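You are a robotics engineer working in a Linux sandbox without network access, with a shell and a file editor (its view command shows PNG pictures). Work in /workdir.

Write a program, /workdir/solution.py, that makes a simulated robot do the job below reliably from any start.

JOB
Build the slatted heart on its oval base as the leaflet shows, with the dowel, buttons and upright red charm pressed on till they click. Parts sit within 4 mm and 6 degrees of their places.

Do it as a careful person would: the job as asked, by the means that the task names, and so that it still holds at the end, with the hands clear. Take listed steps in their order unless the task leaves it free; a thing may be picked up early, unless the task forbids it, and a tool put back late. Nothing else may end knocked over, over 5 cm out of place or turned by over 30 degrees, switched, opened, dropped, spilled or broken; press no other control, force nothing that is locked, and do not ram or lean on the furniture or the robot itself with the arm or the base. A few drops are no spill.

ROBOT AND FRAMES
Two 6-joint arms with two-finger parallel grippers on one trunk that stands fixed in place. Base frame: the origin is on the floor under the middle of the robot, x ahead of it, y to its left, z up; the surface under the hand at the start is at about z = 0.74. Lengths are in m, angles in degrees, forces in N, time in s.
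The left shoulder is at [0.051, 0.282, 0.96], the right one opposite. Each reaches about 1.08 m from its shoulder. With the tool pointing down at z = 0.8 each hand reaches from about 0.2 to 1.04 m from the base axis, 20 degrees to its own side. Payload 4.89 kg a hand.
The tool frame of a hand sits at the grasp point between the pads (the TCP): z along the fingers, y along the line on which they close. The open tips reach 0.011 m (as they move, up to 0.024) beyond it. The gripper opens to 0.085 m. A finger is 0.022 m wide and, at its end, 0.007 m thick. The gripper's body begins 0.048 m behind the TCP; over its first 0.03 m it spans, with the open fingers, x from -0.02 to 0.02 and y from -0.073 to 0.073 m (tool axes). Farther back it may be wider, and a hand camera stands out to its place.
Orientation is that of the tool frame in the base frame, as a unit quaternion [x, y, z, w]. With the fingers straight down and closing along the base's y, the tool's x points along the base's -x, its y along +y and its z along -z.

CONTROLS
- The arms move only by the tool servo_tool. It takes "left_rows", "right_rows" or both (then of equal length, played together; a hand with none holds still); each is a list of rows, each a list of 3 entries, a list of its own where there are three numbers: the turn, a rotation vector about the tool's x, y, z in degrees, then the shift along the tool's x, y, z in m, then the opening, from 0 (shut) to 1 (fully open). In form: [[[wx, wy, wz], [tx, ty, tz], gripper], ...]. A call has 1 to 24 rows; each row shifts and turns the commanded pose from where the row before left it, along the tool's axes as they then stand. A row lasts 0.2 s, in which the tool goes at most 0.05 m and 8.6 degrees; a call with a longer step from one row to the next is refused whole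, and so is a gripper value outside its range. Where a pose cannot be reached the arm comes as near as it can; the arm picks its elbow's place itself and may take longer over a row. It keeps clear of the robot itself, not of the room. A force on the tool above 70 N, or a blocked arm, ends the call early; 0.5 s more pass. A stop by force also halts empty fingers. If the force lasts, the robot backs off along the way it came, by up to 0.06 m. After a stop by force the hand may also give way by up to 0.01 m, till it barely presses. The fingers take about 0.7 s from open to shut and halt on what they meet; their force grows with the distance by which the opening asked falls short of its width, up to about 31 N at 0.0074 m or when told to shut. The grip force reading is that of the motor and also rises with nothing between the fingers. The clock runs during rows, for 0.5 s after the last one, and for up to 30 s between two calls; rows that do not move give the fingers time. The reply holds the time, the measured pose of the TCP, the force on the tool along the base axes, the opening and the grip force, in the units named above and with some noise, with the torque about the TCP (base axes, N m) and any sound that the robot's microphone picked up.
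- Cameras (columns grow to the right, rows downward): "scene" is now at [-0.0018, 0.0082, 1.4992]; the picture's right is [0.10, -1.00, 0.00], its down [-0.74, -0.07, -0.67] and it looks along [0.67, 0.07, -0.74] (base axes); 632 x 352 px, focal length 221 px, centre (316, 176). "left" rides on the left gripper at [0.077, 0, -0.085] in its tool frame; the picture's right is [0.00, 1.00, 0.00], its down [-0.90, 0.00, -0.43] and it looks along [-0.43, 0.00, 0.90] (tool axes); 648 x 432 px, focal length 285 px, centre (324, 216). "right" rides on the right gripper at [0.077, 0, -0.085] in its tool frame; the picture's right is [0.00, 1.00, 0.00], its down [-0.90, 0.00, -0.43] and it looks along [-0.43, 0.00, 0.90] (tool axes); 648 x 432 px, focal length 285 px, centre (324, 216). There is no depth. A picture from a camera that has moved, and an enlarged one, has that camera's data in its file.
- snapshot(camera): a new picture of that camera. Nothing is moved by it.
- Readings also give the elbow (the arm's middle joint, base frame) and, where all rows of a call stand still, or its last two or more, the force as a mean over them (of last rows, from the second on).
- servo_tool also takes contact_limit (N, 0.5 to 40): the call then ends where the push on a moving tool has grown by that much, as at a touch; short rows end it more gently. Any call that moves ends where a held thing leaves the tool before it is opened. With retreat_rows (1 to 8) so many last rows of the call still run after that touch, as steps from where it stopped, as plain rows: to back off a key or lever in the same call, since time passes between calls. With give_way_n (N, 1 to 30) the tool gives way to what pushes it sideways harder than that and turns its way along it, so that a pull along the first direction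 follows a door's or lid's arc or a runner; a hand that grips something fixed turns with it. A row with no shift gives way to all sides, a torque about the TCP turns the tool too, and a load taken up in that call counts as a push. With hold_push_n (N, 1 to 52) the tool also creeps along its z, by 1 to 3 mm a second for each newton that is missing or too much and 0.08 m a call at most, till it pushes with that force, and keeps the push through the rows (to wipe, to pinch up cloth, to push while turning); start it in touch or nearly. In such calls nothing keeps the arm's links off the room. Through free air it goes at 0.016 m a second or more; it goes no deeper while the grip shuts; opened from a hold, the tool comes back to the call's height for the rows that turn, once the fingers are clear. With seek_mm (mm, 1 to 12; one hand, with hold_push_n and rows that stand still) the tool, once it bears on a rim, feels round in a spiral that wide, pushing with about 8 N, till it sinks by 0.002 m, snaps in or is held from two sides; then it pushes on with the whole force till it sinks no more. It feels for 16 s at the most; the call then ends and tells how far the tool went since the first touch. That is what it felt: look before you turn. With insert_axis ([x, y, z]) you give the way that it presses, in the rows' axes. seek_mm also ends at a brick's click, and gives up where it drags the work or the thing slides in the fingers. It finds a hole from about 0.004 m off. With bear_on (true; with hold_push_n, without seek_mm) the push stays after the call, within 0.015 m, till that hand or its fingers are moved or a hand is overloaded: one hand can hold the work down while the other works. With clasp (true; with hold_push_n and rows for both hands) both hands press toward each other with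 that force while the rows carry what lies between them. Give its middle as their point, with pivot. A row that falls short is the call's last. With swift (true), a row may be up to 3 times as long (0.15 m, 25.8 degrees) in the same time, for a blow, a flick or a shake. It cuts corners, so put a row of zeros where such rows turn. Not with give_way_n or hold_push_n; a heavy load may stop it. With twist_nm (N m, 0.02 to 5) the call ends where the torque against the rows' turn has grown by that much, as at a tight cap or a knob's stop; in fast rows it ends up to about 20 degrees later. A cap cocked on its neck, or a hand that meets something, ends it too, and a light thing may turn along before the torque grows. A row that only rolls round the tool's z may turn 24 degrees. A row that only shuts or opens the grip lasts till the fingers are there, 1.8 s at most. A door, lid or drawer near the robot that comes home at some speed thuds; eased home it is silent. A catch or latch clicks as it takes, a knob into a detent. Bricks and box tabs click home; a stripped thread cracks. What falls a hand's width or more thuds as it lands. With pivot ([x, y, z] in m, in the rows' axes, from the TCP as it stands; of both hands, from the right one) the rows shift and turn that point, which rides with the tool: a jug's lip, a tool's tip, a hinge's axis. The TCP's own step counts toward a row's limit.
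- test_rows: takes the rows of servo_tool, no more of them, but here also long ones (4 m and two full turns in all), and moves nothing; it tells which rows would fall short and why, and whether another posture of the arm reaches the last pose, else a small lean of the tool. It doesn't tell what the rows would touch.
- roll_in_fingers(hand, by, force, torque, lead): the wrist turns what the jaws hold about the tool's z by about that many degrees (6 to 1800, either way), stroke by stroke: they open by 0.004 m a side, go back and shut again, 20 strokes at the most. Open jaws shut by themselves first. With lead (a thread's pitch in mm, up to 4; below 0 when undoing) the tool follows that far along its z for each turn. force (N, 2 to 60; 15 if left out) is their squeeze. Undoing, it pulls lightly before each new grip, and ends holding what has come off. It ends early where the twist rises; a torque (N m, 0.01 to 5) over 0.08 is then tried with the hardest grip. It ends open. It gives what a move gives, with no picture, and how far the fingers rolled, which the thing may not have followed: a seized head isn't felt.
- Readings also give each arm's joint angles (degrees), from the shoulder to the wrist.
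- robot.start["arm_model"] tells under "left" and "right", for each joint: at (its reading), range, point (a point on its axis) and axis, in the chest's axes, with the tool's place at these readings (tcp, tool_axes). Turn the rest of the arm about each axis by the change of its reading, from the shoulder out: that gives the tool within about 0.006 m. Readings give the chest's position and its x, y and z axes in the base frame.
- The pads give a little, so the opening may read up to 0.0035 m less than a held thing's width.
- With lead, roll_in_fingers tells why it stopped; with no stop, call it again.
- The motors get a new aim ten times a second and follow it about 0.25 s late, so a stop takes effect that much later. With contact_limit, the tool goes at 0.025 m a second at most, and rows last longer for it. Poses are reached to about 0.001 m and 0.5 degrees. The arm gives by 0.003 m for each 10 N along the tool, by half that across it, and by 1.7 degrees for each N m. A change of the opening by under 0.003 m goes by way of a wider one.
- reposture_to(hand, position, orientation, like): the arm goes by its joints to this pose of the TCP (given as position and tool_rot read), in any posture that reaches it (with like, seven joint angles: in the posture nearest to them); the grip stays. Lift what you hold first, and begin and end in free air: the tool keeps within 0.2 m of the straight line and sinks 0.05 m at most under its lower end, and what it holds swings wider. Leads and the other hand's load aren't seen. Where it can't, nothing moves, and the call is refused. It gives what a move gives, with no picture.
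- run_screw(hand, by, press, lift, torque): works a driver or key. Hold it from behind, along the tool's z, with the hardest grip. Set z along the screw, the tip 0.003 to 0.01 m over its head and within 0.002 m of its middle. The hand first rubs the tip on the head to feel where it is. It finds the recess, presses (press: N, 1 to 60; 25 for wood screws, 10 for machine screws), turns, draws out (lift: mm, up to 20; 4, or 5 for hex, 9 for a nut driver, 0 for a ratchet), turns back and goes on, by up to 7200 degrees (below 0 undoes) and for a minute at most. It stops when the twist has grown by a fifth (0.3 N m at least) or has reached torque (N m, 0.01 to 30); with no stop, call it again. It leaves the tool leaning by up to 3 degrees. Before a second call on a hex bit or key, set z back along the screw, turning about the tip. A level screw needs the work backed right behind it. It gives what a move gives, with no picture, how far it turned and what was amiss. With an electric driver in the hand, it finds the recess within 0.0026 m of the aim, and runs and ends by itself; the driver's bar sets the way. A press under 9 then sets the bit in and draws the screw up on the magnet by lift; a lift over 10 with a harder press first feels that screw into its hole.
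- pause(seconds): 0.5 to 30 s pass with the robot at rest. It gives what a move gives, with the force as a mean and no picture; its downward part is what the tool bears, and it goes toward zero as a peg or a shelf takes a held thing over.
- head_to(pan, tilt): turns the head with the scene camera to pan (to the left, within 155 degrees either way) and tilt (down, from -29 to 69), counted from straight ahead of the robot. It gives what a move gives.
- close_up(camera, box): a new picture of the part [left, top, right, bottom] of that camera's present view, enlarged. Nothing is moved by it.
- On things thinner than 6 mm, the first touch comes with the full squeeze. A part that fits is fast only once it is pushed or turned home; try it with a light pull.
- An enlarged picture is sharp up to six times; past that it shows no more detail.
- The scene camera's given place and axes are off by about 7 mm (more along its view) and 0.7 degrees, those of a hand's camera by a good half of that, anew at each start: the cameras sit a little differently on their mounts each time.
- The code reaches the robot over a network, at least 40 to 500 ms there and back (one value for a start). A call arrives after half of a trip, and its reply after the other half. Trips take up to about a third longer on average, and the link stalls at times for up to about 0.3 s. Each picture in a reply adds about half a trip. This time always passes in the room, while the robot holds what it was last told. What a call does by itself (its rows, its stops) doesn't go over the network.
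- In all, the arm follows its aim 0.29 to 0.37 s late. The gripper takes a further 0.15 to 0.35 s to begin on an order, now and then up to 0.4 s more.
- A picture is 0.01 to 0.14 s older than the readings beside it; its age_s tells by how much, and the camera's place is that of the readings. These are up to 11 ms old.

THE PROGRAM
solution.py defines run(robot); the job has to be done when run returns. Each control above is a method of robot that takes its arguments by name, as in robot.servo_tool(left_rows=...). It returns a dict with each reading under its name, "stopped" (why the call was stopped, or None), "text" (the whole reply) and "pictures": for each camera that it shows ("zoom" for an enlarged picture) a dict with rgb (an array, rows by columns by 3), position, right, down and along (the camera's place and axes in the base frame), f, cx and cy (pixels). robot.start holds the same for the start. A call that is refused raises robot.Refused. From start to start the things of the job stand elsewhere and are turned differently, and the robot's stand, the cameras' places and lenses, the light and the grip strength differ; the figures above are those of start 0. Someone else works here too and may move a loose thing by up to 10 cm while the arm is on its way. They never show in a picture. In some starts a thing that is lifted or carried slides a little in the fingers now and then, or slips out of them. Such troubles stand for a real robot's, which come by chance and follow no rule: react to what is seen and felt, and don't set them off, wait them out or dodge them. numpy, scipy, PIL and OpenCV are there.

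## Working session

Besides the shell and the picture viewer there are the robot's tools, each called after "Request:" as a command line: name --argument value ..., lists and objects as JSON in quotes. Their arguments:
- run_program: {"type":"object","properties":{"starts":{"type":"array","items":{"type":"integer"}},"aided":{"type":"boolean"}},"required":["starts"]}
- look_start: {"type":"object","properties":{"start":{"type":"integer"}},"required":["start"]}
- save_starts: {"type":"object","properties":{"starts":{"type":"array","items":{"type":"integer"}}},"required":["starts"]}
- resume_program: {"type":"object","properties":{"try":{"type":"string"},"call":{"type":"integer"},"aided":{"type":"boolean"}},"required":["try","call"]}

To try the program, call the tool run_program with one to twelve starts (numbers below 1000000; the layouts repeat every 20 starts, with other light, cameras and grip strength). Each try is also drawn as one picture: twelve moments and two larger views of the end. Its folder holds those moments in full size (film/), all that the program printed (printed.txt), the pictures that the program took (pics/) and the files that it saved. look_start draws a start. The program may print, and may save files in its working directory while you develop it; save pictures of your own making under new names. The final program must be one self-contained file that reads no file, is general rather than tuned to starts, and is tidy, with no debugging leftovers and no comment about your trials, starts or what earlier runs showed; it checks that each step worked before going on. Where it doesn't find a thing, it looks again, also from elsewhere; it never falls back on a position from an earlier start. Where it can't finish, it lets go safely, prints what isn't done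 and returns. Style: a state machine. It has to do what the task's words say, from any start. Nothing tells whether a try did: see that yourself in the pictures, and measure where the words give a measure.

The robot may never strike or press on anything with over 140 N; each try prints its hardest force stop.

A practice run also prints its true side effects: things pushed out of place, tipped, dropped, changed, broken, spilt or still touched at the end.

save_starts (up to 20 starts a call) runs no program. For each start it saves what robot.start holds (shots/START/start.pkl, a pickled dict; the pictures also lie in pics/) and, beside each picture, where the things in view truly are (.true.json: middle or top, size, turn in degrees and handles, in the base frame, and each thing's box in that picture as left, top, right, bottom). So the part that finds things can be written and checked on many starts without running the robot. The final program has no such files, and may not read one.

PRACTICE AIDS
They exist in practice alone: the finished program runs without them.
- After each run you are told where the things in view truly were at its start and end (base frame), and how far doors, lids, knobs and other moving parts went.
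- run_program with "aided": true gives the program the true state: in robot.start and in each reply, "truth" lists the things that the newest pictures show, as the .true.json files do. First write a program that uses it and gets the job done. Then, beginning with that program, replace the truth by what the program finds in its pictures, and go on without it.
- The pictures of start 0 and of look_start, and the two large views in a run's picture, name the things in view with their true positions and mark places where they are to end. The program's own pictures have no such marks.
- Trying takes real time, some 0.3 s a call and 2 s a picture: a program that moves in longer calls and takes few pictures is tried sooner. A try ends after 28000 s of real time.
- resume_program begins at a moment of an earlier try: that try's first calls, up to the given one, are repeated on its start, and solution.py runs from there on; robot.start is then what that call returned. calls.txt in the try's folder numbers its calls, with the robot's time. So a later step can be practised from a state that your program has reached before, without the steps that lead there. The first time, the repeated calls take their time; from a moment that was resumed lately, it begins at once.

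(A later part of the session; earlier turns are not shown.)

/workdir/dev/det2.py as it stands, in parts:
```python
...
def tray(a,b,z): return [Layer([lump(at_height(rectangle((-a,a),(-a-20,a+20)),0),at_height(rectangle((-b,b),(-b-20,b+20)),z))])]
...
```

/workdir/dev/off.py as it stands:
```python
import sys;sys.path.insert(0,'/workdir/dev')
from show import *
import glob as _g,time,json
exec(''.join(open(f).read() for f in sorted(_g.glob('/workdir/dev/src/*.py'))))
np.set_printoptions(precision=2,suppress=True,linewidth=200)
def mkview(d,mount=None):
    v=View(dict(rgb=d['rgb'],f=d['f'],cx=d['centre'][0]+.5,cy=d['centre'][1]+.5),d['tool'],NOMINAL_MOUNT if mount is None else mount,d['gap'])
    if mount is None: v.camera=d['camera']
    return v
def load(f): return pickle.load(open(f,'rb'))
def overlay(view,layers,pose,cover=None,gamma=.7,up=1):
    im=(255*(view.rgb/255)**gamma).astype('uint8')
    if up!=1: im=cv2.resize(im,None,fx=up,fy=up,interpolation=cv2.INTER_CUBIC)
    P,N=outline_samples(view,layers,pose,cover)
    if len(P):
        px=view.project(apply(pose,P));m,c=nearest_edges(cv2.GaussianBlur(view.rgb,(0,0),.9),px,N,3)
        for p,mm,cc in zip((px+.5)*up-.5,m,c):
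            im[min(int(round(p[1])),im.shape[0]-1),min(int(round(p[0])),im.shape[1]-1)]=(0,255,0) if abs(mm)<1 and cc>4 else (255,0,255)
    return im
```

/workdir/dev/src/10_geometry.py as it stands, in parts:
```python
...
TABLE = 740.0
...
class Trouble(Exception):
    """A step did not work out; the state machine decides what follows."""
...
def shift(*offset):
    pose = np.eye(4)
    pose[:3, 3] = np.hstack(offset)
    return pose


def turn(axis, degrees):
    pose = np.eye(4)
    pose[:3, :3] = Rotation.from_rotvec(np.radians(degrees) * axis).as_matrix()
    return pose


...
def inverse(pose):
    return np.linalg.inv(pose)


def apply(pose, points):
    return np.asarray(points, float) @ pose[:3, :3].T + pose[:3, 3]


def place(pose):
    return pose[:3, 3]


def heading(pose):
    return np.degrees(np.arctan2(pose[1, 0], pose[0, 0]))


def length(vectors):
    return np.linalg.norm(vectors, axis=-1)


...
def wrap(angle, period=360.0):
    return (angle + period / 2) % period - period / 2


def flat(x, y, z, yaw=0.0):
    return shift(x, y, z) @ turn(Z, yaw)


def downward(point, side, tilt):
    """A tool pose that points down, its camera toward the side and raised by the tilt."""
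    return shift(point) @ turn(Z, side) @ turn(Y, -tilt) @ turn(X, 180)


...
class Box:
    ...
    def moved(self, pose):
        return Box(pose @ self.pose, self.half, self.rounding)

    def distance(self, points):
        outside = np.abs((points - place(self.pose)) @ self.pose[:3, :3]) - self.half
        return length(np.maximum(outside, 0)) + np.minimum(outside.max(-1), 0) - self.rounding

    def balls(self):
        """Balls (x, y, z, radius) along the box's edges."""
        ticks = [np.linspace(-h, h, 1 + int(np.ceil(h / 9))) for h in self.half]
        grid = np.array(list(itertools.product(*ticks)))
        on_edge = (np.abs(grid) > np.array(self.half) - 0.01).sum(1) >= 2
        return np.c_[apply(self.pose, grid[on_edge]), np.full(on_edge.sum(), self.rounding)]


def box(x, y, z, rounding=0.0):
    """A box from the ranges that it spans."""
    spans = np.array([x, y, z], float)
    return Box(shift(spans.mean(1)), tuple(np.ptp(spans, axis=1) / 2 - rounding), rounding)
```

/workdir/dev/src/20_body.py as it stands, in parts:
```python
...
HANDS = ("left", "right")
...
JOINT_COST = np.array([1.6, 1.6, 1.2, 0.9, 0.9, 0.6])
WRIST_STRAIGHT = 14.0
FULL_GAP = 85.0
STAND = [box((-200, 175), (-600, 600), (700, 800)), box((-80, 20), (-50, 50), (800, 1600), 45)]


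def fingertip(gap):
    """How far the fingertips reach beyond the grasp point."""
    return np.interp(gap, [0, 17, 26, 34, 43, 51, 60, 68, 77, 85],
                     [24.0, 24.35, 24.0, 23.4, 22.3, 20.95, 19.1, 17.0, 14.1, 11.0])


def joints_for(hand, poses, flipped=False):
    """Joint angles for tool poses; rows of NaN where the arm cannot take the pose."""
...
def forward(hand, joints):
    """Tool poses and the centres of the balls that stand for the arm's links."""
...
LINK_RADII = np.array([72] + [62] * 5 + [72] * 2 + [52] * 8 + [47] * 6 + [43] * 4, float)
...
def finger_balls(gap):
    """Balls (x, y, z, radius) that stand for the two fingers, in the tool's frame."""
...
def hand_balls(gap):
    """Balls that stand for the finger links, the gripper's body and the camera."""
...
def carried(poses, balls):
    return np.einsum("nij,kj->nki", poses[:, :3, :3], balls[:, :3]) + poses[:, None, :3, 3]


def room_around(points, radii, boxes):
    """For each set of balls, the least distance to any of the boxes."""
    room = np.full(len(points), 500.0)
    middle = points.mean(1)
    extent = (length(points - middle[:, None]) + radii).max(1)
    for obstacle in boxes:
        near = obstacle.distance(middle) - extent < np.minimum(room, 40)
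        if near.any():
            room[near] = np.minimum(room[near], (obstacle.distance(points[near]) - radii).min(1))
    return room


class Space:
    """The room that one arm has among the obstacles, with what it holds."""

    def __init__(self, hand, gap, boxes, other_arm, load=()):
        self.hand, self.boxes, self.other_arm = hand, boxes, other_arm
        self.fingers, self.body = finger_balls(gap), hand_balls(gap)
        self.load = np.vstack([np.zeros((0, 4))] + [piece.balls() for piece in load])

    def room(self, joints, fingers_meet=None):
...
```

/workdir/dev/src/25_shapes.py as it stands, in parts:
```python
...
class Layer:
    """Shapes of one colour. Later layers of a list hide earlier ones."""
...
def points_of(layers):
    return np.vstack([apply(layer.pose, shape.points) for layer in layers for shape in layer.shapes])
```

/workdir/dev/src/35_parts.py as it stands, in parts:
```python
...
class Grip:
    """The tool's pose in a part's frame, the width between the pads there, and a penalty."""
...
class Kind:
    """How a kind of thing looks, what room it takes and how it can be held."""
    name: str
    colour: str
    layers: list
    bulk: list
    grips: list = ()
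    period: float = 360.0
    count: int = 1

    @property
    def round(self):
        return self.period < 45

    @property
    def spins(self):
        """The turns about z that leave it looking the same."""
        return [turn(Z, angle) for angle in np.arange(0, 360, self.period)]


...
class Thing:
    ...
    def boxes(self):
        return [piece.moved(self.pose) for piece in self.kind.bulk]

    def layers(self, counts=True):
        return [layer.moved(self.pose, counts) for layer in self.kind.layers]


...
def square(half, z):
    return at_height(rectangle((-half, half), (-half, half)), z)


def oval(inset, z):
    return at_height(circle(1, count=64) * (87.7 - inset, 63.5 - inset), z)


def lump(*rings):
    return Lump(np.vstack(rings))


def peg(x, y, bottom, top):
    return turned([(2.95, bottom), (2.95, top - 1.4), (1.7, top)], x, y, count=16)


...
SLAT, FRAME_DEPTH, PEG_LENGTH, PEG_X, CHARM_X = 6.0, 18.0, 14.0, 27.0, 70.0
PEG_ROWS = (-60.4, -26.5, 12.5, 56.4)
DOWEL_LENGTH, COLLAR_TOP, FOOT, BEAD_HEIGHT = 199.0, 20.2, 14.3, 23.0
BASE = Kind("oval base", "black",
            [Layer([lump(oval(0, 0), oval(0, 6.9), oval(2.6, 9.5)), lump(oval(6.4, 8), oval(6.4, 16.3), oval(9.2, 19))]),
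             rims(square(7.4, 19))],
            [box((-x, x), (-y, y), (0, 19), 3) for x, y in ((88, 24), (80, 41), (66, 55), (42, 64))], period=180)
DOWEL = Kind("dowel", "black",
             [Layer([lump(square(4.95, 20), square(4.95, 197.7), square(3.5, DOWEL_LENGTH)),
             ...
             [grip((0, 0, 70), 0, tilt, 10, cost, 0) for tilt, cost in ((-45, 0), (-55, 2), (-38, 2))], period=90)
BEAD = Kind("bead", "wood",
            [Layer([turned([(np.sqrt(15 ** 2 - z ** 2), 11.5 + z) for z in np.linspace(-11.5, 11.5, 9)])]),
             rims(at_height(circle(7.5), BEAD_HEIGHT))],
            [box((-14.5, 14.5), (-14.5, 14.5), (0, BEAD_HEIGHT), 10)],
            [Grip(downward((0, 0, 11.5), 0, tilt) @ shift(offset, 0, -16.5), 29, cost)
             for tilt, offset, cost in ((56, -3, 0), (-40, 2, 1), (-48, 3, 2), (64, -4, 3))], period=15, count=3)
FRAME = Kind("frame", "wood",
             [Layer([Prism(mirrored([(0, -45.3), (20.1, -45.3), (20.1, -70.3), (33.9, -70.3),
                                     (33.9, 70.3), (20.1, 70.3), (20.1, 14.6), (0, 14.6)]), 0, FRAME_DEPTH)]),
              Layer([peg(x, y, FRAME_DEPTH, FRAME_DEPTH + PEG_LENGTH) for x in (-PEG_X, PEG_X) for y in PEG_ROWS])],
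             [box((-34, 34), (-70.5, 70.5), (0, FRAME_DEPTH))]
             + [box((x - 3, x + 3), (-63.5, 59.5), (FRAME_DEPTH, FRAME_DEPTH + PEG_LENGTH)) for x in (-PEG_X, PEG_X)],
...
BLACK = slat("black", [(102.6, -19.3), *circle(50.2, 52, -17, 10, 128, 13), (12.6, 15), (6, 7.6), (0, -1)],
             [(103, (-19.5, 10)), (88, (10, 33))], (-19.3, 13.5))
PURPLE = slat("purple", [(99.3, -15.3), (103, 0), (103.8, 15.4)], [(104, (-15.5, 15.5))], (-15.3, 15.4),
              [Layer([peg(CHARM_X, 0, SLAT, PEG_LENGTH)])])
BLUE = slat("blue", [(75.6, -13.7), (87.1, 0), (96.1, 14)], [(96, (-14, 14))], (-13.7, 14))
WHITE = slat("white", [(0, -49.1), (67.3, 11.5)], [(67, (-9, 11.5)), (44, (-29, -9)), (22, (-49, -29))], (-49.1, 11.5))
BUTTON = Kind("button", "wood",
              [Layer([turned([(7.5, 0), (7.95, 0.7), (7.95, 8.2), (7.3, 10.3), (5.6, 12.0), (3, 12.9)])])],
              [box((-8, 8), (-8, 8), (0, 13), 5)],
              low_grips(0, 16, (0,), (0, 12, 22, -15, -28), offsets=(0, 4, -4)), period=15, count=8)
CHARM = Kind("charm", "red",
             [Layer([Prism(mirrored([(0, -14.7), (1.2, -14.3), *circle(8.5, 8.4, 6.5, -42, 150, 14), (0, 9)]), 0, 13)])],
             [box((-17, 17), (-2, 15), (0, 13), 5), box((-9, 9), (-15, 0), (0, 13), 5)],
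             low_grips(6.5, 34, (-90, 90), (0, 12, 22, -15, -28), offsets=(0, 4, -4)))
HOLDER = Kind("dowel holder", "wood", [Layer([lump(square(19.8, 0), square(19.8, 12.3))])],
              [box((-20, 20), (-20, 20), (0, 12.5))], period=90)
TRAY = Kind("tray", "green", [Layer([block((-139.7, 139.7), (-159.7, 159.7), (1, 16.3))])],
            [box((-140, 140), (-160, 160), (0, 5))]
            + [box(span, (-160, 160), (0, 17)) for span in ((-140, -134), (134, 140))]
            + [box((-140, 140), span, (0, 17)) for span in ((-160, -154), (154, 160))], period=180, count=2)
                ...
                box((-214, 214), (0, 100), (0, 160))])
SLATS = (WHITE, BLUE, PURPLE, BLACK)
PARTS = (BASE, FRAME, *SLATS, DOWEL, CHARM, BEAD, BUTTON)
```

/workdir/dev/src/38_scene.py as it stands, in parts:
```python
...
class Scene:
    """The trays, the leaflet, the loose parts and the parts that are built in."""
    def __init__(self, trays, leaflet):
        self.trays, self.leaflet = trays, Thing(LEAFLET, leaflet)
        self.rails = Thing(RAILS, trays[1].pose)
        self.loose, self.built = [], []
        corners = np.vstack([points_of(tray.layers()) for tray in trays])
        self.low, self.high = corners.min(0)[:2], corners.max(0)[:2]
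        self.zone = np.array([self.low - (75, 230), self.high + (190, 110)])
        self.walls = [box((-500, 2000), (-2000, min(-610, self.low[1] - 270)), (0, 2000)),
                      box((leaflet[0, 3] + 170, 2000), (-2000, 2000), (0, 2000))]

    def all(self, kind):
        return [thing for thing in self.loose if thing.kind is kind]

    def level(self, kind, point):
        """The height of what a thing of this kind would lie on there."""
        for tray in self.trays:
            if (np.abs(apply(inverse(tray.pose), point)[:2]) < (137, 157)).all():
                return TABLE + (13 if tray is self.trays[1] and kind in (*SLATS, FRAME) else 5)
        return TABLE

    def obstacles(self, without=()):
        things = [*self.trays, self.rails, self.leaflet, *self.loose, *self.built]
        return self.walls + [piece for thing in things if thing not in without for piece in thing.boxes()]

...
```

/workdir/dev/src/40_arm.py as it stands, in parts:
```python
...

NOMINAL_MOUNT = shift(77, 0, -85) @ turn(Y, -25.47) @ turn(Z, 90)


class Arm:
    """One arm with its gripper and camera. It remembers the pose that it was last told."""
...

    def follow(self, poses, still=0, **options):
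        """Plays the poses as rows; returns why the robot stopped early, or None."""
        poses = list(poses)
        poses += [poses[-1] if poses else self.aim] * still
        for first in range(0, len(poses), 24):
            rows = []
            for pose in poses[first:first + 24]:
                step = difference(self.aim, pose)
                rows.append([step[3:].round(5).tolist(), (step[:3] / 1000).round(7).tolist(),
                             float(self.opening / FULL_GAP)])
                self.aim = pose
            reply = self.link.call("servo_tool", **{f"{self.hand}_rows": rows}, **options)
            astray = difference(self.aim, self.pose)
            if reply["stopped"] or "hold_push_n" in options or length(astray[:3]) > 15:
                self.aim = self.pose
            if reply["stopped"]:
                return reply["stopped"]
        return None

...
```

```bash
cd /workdir && sed -i 's/\bSTAND\b/TRUNK/g' dev/src/20_body.py && python3 - <<'EOF'
s=open('/workdir/dev/src/38_scene.py').read()
s=s.replace("self.low - (75, 230)","self.low - (50, 230)")
open('/workdir/dev/src/38_scene.py','w').write(s)
s=open('/workdir/dev/src/35_parts.py').read()
a=s.index('DOWEL = Kind(');b=s.index('BEAD = Kind(')
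s=s[:a]+'''ROD = Layer([lump(square(4.95, 20), square(4.95, 197.7), square(3.5, DOWEL_LENGTH)),
             lump(square(10.9, 14.5), square(10.9, 18.3), square(9, COLLAR_TOP))])
DOWEL = Kind("dowel", "black", [Layer([lump(square(6.9, 0), square(6.9, 14.5)), *ROD.shapes])],
             [box((-5, 5), (-5, 5), (20, DOWEL_LENGTH)), box((-11, 11), (-11, 11), (0, 20))],
             [grip((0, 0, 75), 0, tilt, 10, cost, -3) for tilt, cost in ((-45, 0), (-55, 2), (-39, 2))], period=90)
STAND = Kind("base with its dowel", "black", [BASE.layers[0], ROD.moved(shift(0, 0, 5))],
             BASE.bulk + [piece.moved(shift(0, 0, 5)) for piece in DOWEL.bulk],
             [grip((0, 0, 172), side, tilt, 10, abs(tilt) / 15) for side in (0, 90) for tilt in (0, -20, -40)], period=180)
'''+s[b:]
a=s.index('SLATS = (')
s=s[:a]+'''SLATS = (WHITE, BLUE, PURPLE, BLACK)
PARTS = (BASE, FRAME, *SLATS, CHARM, BEAD, BUTTON)
PEG_ENDS = Layer([peg(x, 0, SLAT, PEG_LENGTH) for x in (-PEG_X, PEG_X)])


@dataclass(eq=False)
class Seat:
    """Where a part belongs on its host. It comes in against its own axis and is engaged
    for the last stretch of the travel; a push of more than the force means that it has stopped."""
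    kind: Kind
    host: Kind
    pose: np.ndarray
    axis: np.ndarray
    travel: float
    force: float
    clicks: bool = False

    @property
    def in_front(self):
        return self.host in (FRAME, PURPLE)

    def out(self, host_pose, distance):
        """The part's pose at this distance before its seat."""
        return host_pose @ self.pose @ shift(distance * self.axis)


FRAME_SEAT = Seat(FRAME, STAND, shift(0, 9, 214) @ turn(X, 90), Y, 35, 5)
LEAFLET_ORDER = [
    Seat(DOWEL, BASE, shift(0, 0, 5), Z, 14, 12, clicks=True),
    *(Seat(BEAD, STAND, shift(0, 0, 25.3 + k * BEAD_HEIGHT), Z, 178.7 - k * BEAD_HEIGHT, 4) for k in range(3)),
    FRAME_SEAT,
    *(Seat(kind, FRAME, shift(0, y, FRAME_DEPTH), Z, PEG_LENGTH, 5) for kind, y in zip(SLATS, PEG_ROWS)),
    *(Seat(BUTTON, FRAME, shift(x, y, FRAME_DEPTH + SLAT), Z, 8, 14, clicks=True)
      for y in PEG_ROWS[::-1] for x in (-PEG_X, PEG_X)),
    Seat(CHARM, PURPLE, shift(CHARM_X, 0, SLAT), Z, 8, 14, clicks=True)]
STEADYING_GRIPS = [Grip(shift(0, y, FRAME_DEPTH - 2 - 10 * np.cos(np.radians(lean))) @ turn(X, 90 - lean)
                        @ turn(Z, side) @ shift(0, 0, -fingertip(68)), 68, cost)
                   for y, lean, cost in ((-12, 35, 0), (-12, 45, 1), (0, 25, 3), (20, 16, 8)) for side in (90, -90)]


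def finished_heart(stand):
    """All parts in their places on a stand with this pose."""
    things = [Thing(STAND, stand)]
    for seat in LEAFLET_ORDER[1:]:
        host = next(thing for thing in things if thing.kind is seat.host)
        things.append(Thing(seat.kind, host.pose @ seat.pose))
    return things


'''
open('/workdir/dev/src/35_parts.py','w').write(s)
EOF
cat > dev/src/39_planner.py <<'EOF'
# ------------------------------------------------------------------- planning

APPROACH, LOOK_GAP, LET_GO_EARLY = 60.0, 40.0, 7.0
PARKED = {hand: joints_for(hand, downward((380, y, 1190), 180, 0))[0] for hand, y in zip(HANDS, (400, -400))}
OTHER = dict(zip(HANDS, HANDS[::-1]))


def arm_balls(hand, joints, gap):
    """A whole arm as balls (x, y, z, radius) in the base frame."""
    poses, links = forward(hand, joints)
    tool = np.vstack([hand_balls(gap), finger_balls(gap)[::3]])
    return np.c_[np.vstack([links[0], carried(poses, tool)[0]]), np.r_[LINK_RADII, tool[:, 3]]]


@dataclass
class Stroke:
    """A checked straight way of the tool: its pose at the work and the posture to begin in."""
    pose: np.ndarray
    joints: np.ndarray
    cost: float
    gap: float


@dataclass
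class Plan:
    thing: Thing
    hand: str
    grip: Grip
    stroke: Stroke
    cost: float


def best_stroke(space, poses, way, fingers_meet, postures=(False,), like=None, limit=np.inf):
    """Of some tool poses, the one whose way is free and the easiest to reach, or None."""
    like = PARKED[space.hand] if like is None else like
    ways = np.array([way(pose) for pose in poses])
    options = []
    for flipped in postures:
        joints = joints_for(space.hand, ways, flipped).reshape(len(ways), -1, 6)
        effort = length((joints[:, 0] - like) * JOINT_COST) / 30 + 5 * flipped
        effort += np.maximum(np.abs(joints[..., 5]).max(1) - 155, 0) / 3 + np.maximum(28 - joints[..., 2].min(1), 0) / 2
        smooth = np.abs(np.diff(joints, axis=1)).max((1, 2)) < 40
        options += [(effort[k], poses[k], joints[k]) for k in np.flatnonzero(smooth)]
    best = None
    for effort, pose, joints in sorted(options, key=lambda option: option[0]):
        if effort >= (best.cost if best else limit):
            break
        room = space.room(joints, fingers_meet).min()
        cost = effort + 2.5 * max(0, 5 - room)
        if room > 0.3 and cost < (best.cost if best else limit):
            best = Stroke(pose, joints[0], cost, space.gap)
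    return best


def pick_way(pose):
    return [pose @ shift(0, 0, -back) for back in (APPROACH, 35, 18, 7, 0)] + [shift(0, 0, up) @ pose for up in (25, APPROACH)]


def put_way(pose):
    return pick_way(pose)[::-1]


class Planner:
    """Finds strokes for one arm among the scene's things, the other arm standing as given."""

    def __init__(self, scene, hand, other_arm=None):
        self.scene, self.hand = scene, hand
        self.other_arm = arm_balls(OTHER[hand], PARKED[OTHER[hand]], FULL_GAP) if other_arm is None else other_arm

    def space(self, gap, without=(), load=()):
        return Space(self.hand, gap, self.scene.obstacles(without), self.other_arm, load)

    def at_table(self, thing, poses, width, way, like=None, limit=np.inf):
        """The best stroke to take a thing from where it lies, or to leave it there."""
        level = min(points_of(thing.layers())[:, 2])
        tips = finger_balls(width)
        poses = [pose for pose in poses if (apply(pose, tips[:, :3])[:, 2] - tips[:, 3]).min() > level + 0.2]
        best = None
        for spare, penalty in ((11, 0), (6, 5)) if poses else ():
            space = self.space(min(width + spare, FULL_GAP), [thing])
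            standing_up = [piece for piece in space.boxes if piece.top > level + 1]
            found = best_stroke(space, poses, way, standing_up, like=like, limit=(best.cost if best else limit) - penalty)
            if found:
                best, best.cost = found, found.cost + penalty
        return best

    def pick(self, thing, grip, like=None, limit=np.inf):
        poses = [thing.pose @ spin @ grip.pose for spin in thing.kind.spins]
        return self.at_table(thing, poses, grip.width, pick_way, like, limit)

    def put(self, thing, hold, width):
        poses = [thing.pose @ spin @ inverse(hold) for spin in thing.kind.spins]
        return self.at_table(thing, poses, width, put_way)

    def mount(self, seat, hold, width, like=None):
        """The best stroke that brings a part, held like this, to its seat."""
        seated = self.scene.host(seat).pose @ seat.pose
        outward = seated[:3, :3] @ seat.axis
        last = LET_GO_EARLY if seat.kind in SLATS else 0

        def way(pose):
            ahead = [shift(out * outward) @ pose for out in np.linspace(seat.travel + LOOK_GAP, last, 6)]
            return ahead + [ahead[-1] @ shift(0, 0, -back) for back in (25, APPROACH)]

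        poses = [seated @ spin @ inverse(hold) for spin in seat.kind.spins]
        space = self.space(width + 7)
        passed = self.scene.obstacles([self.scene.host(seat)]) if seat.kind is BEAD else space.boxes
        return best_stroke(space, poses, way, passed, (False, True), like)

    def steady(self):
        """The best stroke to take hold of the frame from behind."""
        frame = self.scene.find_built(FRAME)
        ideal = self.scene.find_built(STAND).pose @ FRAME_SEAT.pose
        space = self.space(FULL_GAP - 3, [frame])
        found = []
        for grip in STEADYING_GRIPS:
            stroke = best_stroke(space, [ideal @ grip.pose], lambda pose: pick_way(pose)[:5], [])
            found += [(stroke.cost + grip.cost, stroke)] if stroke else []
        return min(found, key=lambda option: option[0])[1] if found else None

    def mountable(self, seat):
        """The grips with which the part can be mounted, each with that stroke, best first."""
        pairs = [(grip, self.mount(seat, inverse(grip.pose), grip.width)) for grip in seat.kind.grips]
        return sorted((pair for pair in pairs if pair[1]), key=lambda pair: pair[0].cost + pair[1].cost)

    def fetch(self, thing, mountable):
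        """The best plan to pick a thing up with one of these grips, or None."""
        best = None
        for grip, mount in mountable:
            spent = grip.cost + mount.cost
            stroke = self.pick(thing, grip, limit=best.cost - spent if best else np.inf)
            if stroke:
                best = Plan(thing, self.hand, grip, stroke, spent + stroke.cost)
        return best

    def look_at(self, point, distance, directions):
        """A free posture from which the camera sees the point, from the first direction that has one."""
        space = self.space(FULL_GAP)
        for side, tilt in directions:
            ray = place(NOMINAL_MOUNT) + distance * turn(Y, -12)[:3, 2]
            joints = joints_for(self.hand, downward(point, side, tilt) @ shift(-ray))[0]
            if not np.isnan(joints).any() and joints[2] > 20 and space.room(joints)[0] > 15:
                return joints
        return None


def planner_for(scene, hand, seat):
    """The planner for mounting a part with this hand, the other steadying the frame if need be."""
    if not seat.in_front:
        return Planner(scene, hand)
    hold = Planner(scene, OTHER[hand]).steady()
    return hold and Planner(scene, hand, arm_balls(OTHER[hand], joints_for(OTHER[hand], hold.pose)[0], 68))


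def workable(scene):
    """Whether the arms can do the hardest steps on the scene's finished heart."""
    whole = scene.built
    for number, hand in ((4, "right"), (5, "left"), (8, "left"), (9, "right"), (15, "right"), (16, "right"), (17, "right")):
        seat = LEAFLET_ORDER[number]
        planner = planner_for(scene.with_heart(whole[:number], []), hand, seat)
        if not planner or not any(planner.mount(seat, inverse(grip.pose), grip.width) for grip in seat.kind.grips):
            return False
    return True


def choose_site(scene, stand):
    """A pose for the stand between the trays, its heart facing the robot."""
    fixed = [piece for thing in (*scene.trays, scene.leaflet) for piece in thing.boxes()]
    others = np.array([place(thing.pose) for thing in scene.loose if thing is not stand])
    outline = oval(0, 3)
    sites = np.array([flat(x, y, TABLE, yaw) for x in np.arange(scene.low[0] + 40, scene.high[0] - 40, 15)
                      for y in np.arange(*(tray.pose[1, 3] for tray in scene.trays), 8) for yaw in range(-110, -69, 10)])
    room = room_around(carried(sites, outline), np.zeros(len(outline)), fixed)
    crowd = np.clip(3 - cdist(sites[:, :3, 3], others) / 55, 0, 1).sum(1)
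    costs = [abs(site[0, 3] - 550) / 18 + abs(heading(site) + 90) / 5 for site in sites] + crowd + np.maximum(25 - room, 0) / 3
    for k in [k for k in np.argsort(costs) if room[k] > 7][:150:3]:
        if workable(scene.with_heart(finished_heart(sites[k]), [])):
            return sites[k]
    raise Trouble("there is no room to build between the trays")


def free_spots(scene, thing):
    """Poses in which the thing could lie well clear of everything, the handiest first."""
    outline = np.vstack([piece.balls() for piece in thing.kind.bulk])
    handy = place(scene.trays[thing.kind in SLATS].pose) * (1, 0.8, 1) - (40, 0, 0)
    handy[0] = np.clip(handy[0], 480, 680)
    spots = [flat(x, y, scene.level(thing.kind, (x, y, TABLE)), yaw)
             for x in np.arange(scene.low[0] + 15, scene.high[0], 22) for y in np.arange(scene.low[1] - 80, scene.high[1], 22)
             for yaw in np.arange(-90, thing.kind.period - 90, 45)]
    spots = np.array(sorted(spots, key=lambda spot: length(place(spot) - handy) + abs(wrap(heading(spot) + 90)) / 4))
    points = carried(spots, outline)
    room = np.zeros(len(spots))
    for level in np.unique(spots[:, 2, 3]):
        here = spots[:, 2, 3] == level
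        room[here] = room_around(points[here], outline[:, 3],
                                 [piece for piece in scene.obstacles([thing]) if piece.top > level + 1])
    on_table = points[..., 0].min(1) > scene.low[0] - 10
    return [spot for least in ((26, 500), (12, 26)) for spot in spots[on_table & (room > least[0]) & (room <= least[1])]]


EOF
python3 - <<'EOF'
s=open('/workdir/dev/src/10_geometry.py').read()
s=s.replace('''    def distance(self, points):''','''    @property
    def top(self):
        return self.pose[2, 3] + np.abs(self.pose[2, :3]) @ self.half + self.rounding

    def distance(self, points):''')
open('/workdir/dev/src/10_geometry.py','w').write(s)
s=open('/workdir/dev/src/20_body.py').read()
s=s.replace("self.hand, self.boxes, self.other_arm = hand, boxes, other_arm","self.hand, self.gap, self.boxes, self.other_arm = hand, gap, boxes, other_arm")
a=s.index('def room_around(');b=s.index('class Space:')
s=s[:a]+'''def room_around(points, radii, boxes):
    """For each set of balls, the least distance to any of the boxes; exact up to 40 mm."""
    room = np.full(len(points), 40.0)
    if not boxes:
        return room
    poses, half = np.array([piece.pose for piece in boxes]), np.array([piece.half for piece in boxes])
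    reach = (np.abs(poses[:, :3, :3]) @ half[..., None])[..., 0] + [[piece.rounding + 40] for piece in boxes]
    low, high = (points - radii[:, None]).min(1), (points + radii[:, None]).max(1)
    near = ((low[:, None] < poses[:, :3, 3] + reach) & (high[:, None] > poses[:, :3, 3] - reach)).all(2)
    for k in np.flatnonzero(near.any(0)):
        sets = near[:, k]
        room[sets] = np.minimum(room[sets], (boxes[k].distance(points[sets]) - radii).min(1))
    return room


'''+s[b:]
open('/workdir/dev/src/20_body.py','w').write(s)
s=open('/workdir/dev/src/38_scene.py').read()
s=s.replace('''    def level(self, kind, point):''','''    def find_built(self, kind):
        return next((thing for thing in self.built if thing.kind is kind), None)

    def host(self, seat):
        return self.find_built(seat.host) or self.all(seat.host)[0]

    def with_heart(self, built, loose):
        """The same table with other parts on it, for planning ahead."""
        other = copy.copy(self)
        other.built, other.loose = built, loose
        return other

    def level(self, kind, point):''')
open('/workdir/dev/src/38_scene.py','w').write(s)
s=open('/workdir/dev/src/40_arm.py').read()
s=s.replace('''NOMINAL_MOUNT = shift(77, 0, -85) @ turn(Y, -25.47) @ turn(Z, 90)


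''','')
a=s.index('    def balls(self');b=s.index('    def follow(')
s=s[:a]+'''    def balls(self):
        return arm_balls(self.hand, self.joints, self.gap)

'''+s[b:]
open('/workdir/dev/src/40_arm.py','w').write(s)
s=open('/workdir/dev/src/20_body.py').read()
s=s.replace("FULL_GAP = 85.0\n","FULL_GAP = 85.0\nNOMINAL_MOUNT = shift(77, 0, -85) @ turn(Y, -25.47) @ turn(Z, 90)\n")
open('/workdir/dev/src/20_body.py','w').write(s)
EOF
python3 dev/det3.py | grep -v "other \[\]" ; cat > dev/pl1.py <<'EOF'
exec(open('/workdir/dev/off.py').read())
KN={k.name:k for k in (*PARTS,HOLDER,DOWEL)}
def scene_of(d):
    sc=Scene([Thing(TRAY,p) for p in d['trays']],d['leaflet']);sc.loose=[Thing(KN[n],p) for n,p in d['loose']];return sc
SCN={st:scene_of(d) for st,d in load('dev/scenes.pkl').items()}
if __name__=='__main__' and 'pl1' in sys.argv[0]:
  for st,sc in SCN.items():
    t=time.time()
    sc.loose.append(Thing(DOWEL,sc.all(HOLDER)[0].pose));seat=LEAFLET_ORDER[0];o=[]
    for h in HANDS:
        p=Planner(sc,h);pl=p.fetch(sc.all(DOWEL)[0],p.mountable(seat));o.append(pl and round(pl.cost))
    base=sc.all(BASE)[0]
    try: site=choose_site(sc,base)
    except Trouble: print(st,o,'no site',sc.low,time.time()-t);continue
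    print(st,'dowel',o,'site',place(site)[:2].round(),round(heading(site)),'low',sc.low.round(),round(time.time()-t,1),end=' ')
    whole=finished_heart(site);loose=[t for t in sc.loose if t.kind not in(BASE,DOWEL)];bad=[];t=time.time()
    for n,hand in((1,'right'),(4,'right'),(5,'left'),(6,'left'),(7,'left'),(8,'left'),(15,'right'),(17,'right')):
        seat=LEAFLET_ORDER[n];p=planner_for(sc.with_heart(whole[:n],loose),hand,seat);m=p.mountable(seat)
        for th in sc.all(seat.kind):
            pl=p.fetch(th,m)
            if not pl: bad.append(f'{th.kind.name}{(place(th.pose)-place(site))[:2].round().astype(int)}')
    print(*bad,round(time.time()-t,1))
EOF
python3 dev/pl1.py
```

```text
0 [1, 1, 1, 1, 1, 1, 1, 4, 8] oval base e5 a5 q0.84 | other [('bead', 445.0, 501.0, 0.72)] 7.3
0 dowel [None, 10] site [549.  99.] -90 low [ 494. -385.] 1.7 bead[ -34 -148] bead[ 108 -461] bead[ 314 -376] bead[-104  402] 5.1
1 dowel [10, 11] site [541.  16.] -90 low [ 246. -436.] 1.2 bead[-144 -395] bead[  28 -348] bead[ 169 -351] button[  32 -188] 5.3
2 dowel [9, 11] site [541.  56.] -90 low [ 246. -436.] 1.2 bead[-297 -309] bead[-101 -255] bead[ -13 -328] frame[ 26 -39] black slat[-241  270] 3.6
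3 dowel [None, 10] site [642.  90.] -90 low [ 602. -385.] 1.3 bead[ -46 -405] bead[  87 -317] bead[ 385 -512] purple slat[134  70] button[ 39 -36] 7.0
4 dowel [None, 11] site [641.  90.] -90 low [ 601. -385.] 1.4 bead[  61 -521] bead[ 415 -347] bead[ 269 -172] frame[  38 -111] button[50  5] 9.7
5 dowel [None, 9] site [ 551. -138.] -90 low [ 376. -534.] 1.1 bead[-146 -335] bead[-42  -1] bead[ 182 -130] purple slat[-40 165] 5.3
6 dowel [None, 10] site [613. -39.] -90 low [ 573. -435.] 1.3 bead[   4 -270] bead[  84 -205] bead[ 302 -104] button[-50  54] button[ 24 -46] button[42 21] button[ 61 141] 15.0
7 dowel [None, 10] site [565.  99.] -90 low [ 525. -385.] 1.3 bead[-15 -85] bead[ 258 -500] bead[ 109 -372] frame[ 148 -254] button[ 33 -37] 7.6
8 dowel [10, 10] site [558.  98.] -90 low [ 353. -386.] 1.3 bead[  -7 -421] bead[  59 -556] bead[ 237 -305] 8.4
9 dowel [None, 10] site [556.  56.] -90 low [ 441. -436.] 2.8 bead[ 123 -393] bead[ -10 -164] bead[  56 -297] frame[-33  -1] 6.3
10 dowel [9, 10] site [554. 156.] -90 low [ 274. -336.] 1.6 bead[-164  -16] bead[  -4 -363] bead[  67 -151] black slat[-219  270] button[-266 -469] 5.4
11 dowel [None, 10] site [549.  83.] -90 low [ 464. -449.] 1.5 bead[ -87 -322] bead[ 195 -199] bead[  48 -187] button[18 43] 9.1
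12 dowel [12, 8] site [ 550. -115.] -90 low [ 270. -535.] 1.1 bead[-204 -359] bead[-201 -177] bead[  83 -142] charm[-300 -292] 6.4
13 dowel [10, 9] site [550.  57.] -90 low [ 255. -435.] 1.4 bead[ -49 -581] bead[   4 -374] bead[-193  -95] black slat[-244  274] 5.8
15 dowel [10, 9] site [555. 123.] -90 low [ 275. -385.] 1.5 bead[-165 -471] bead[-157 -543] bead[-277 -187] black slat[-223  261] 5.3
16 dowel [None, 10] site [614. 100.] -90 low [ 574. -336.] 1.3 bead[-18   5] bead[ -10 -211] bead[ 69 -36] button[-31 -69] button[53 38] 12.7
```

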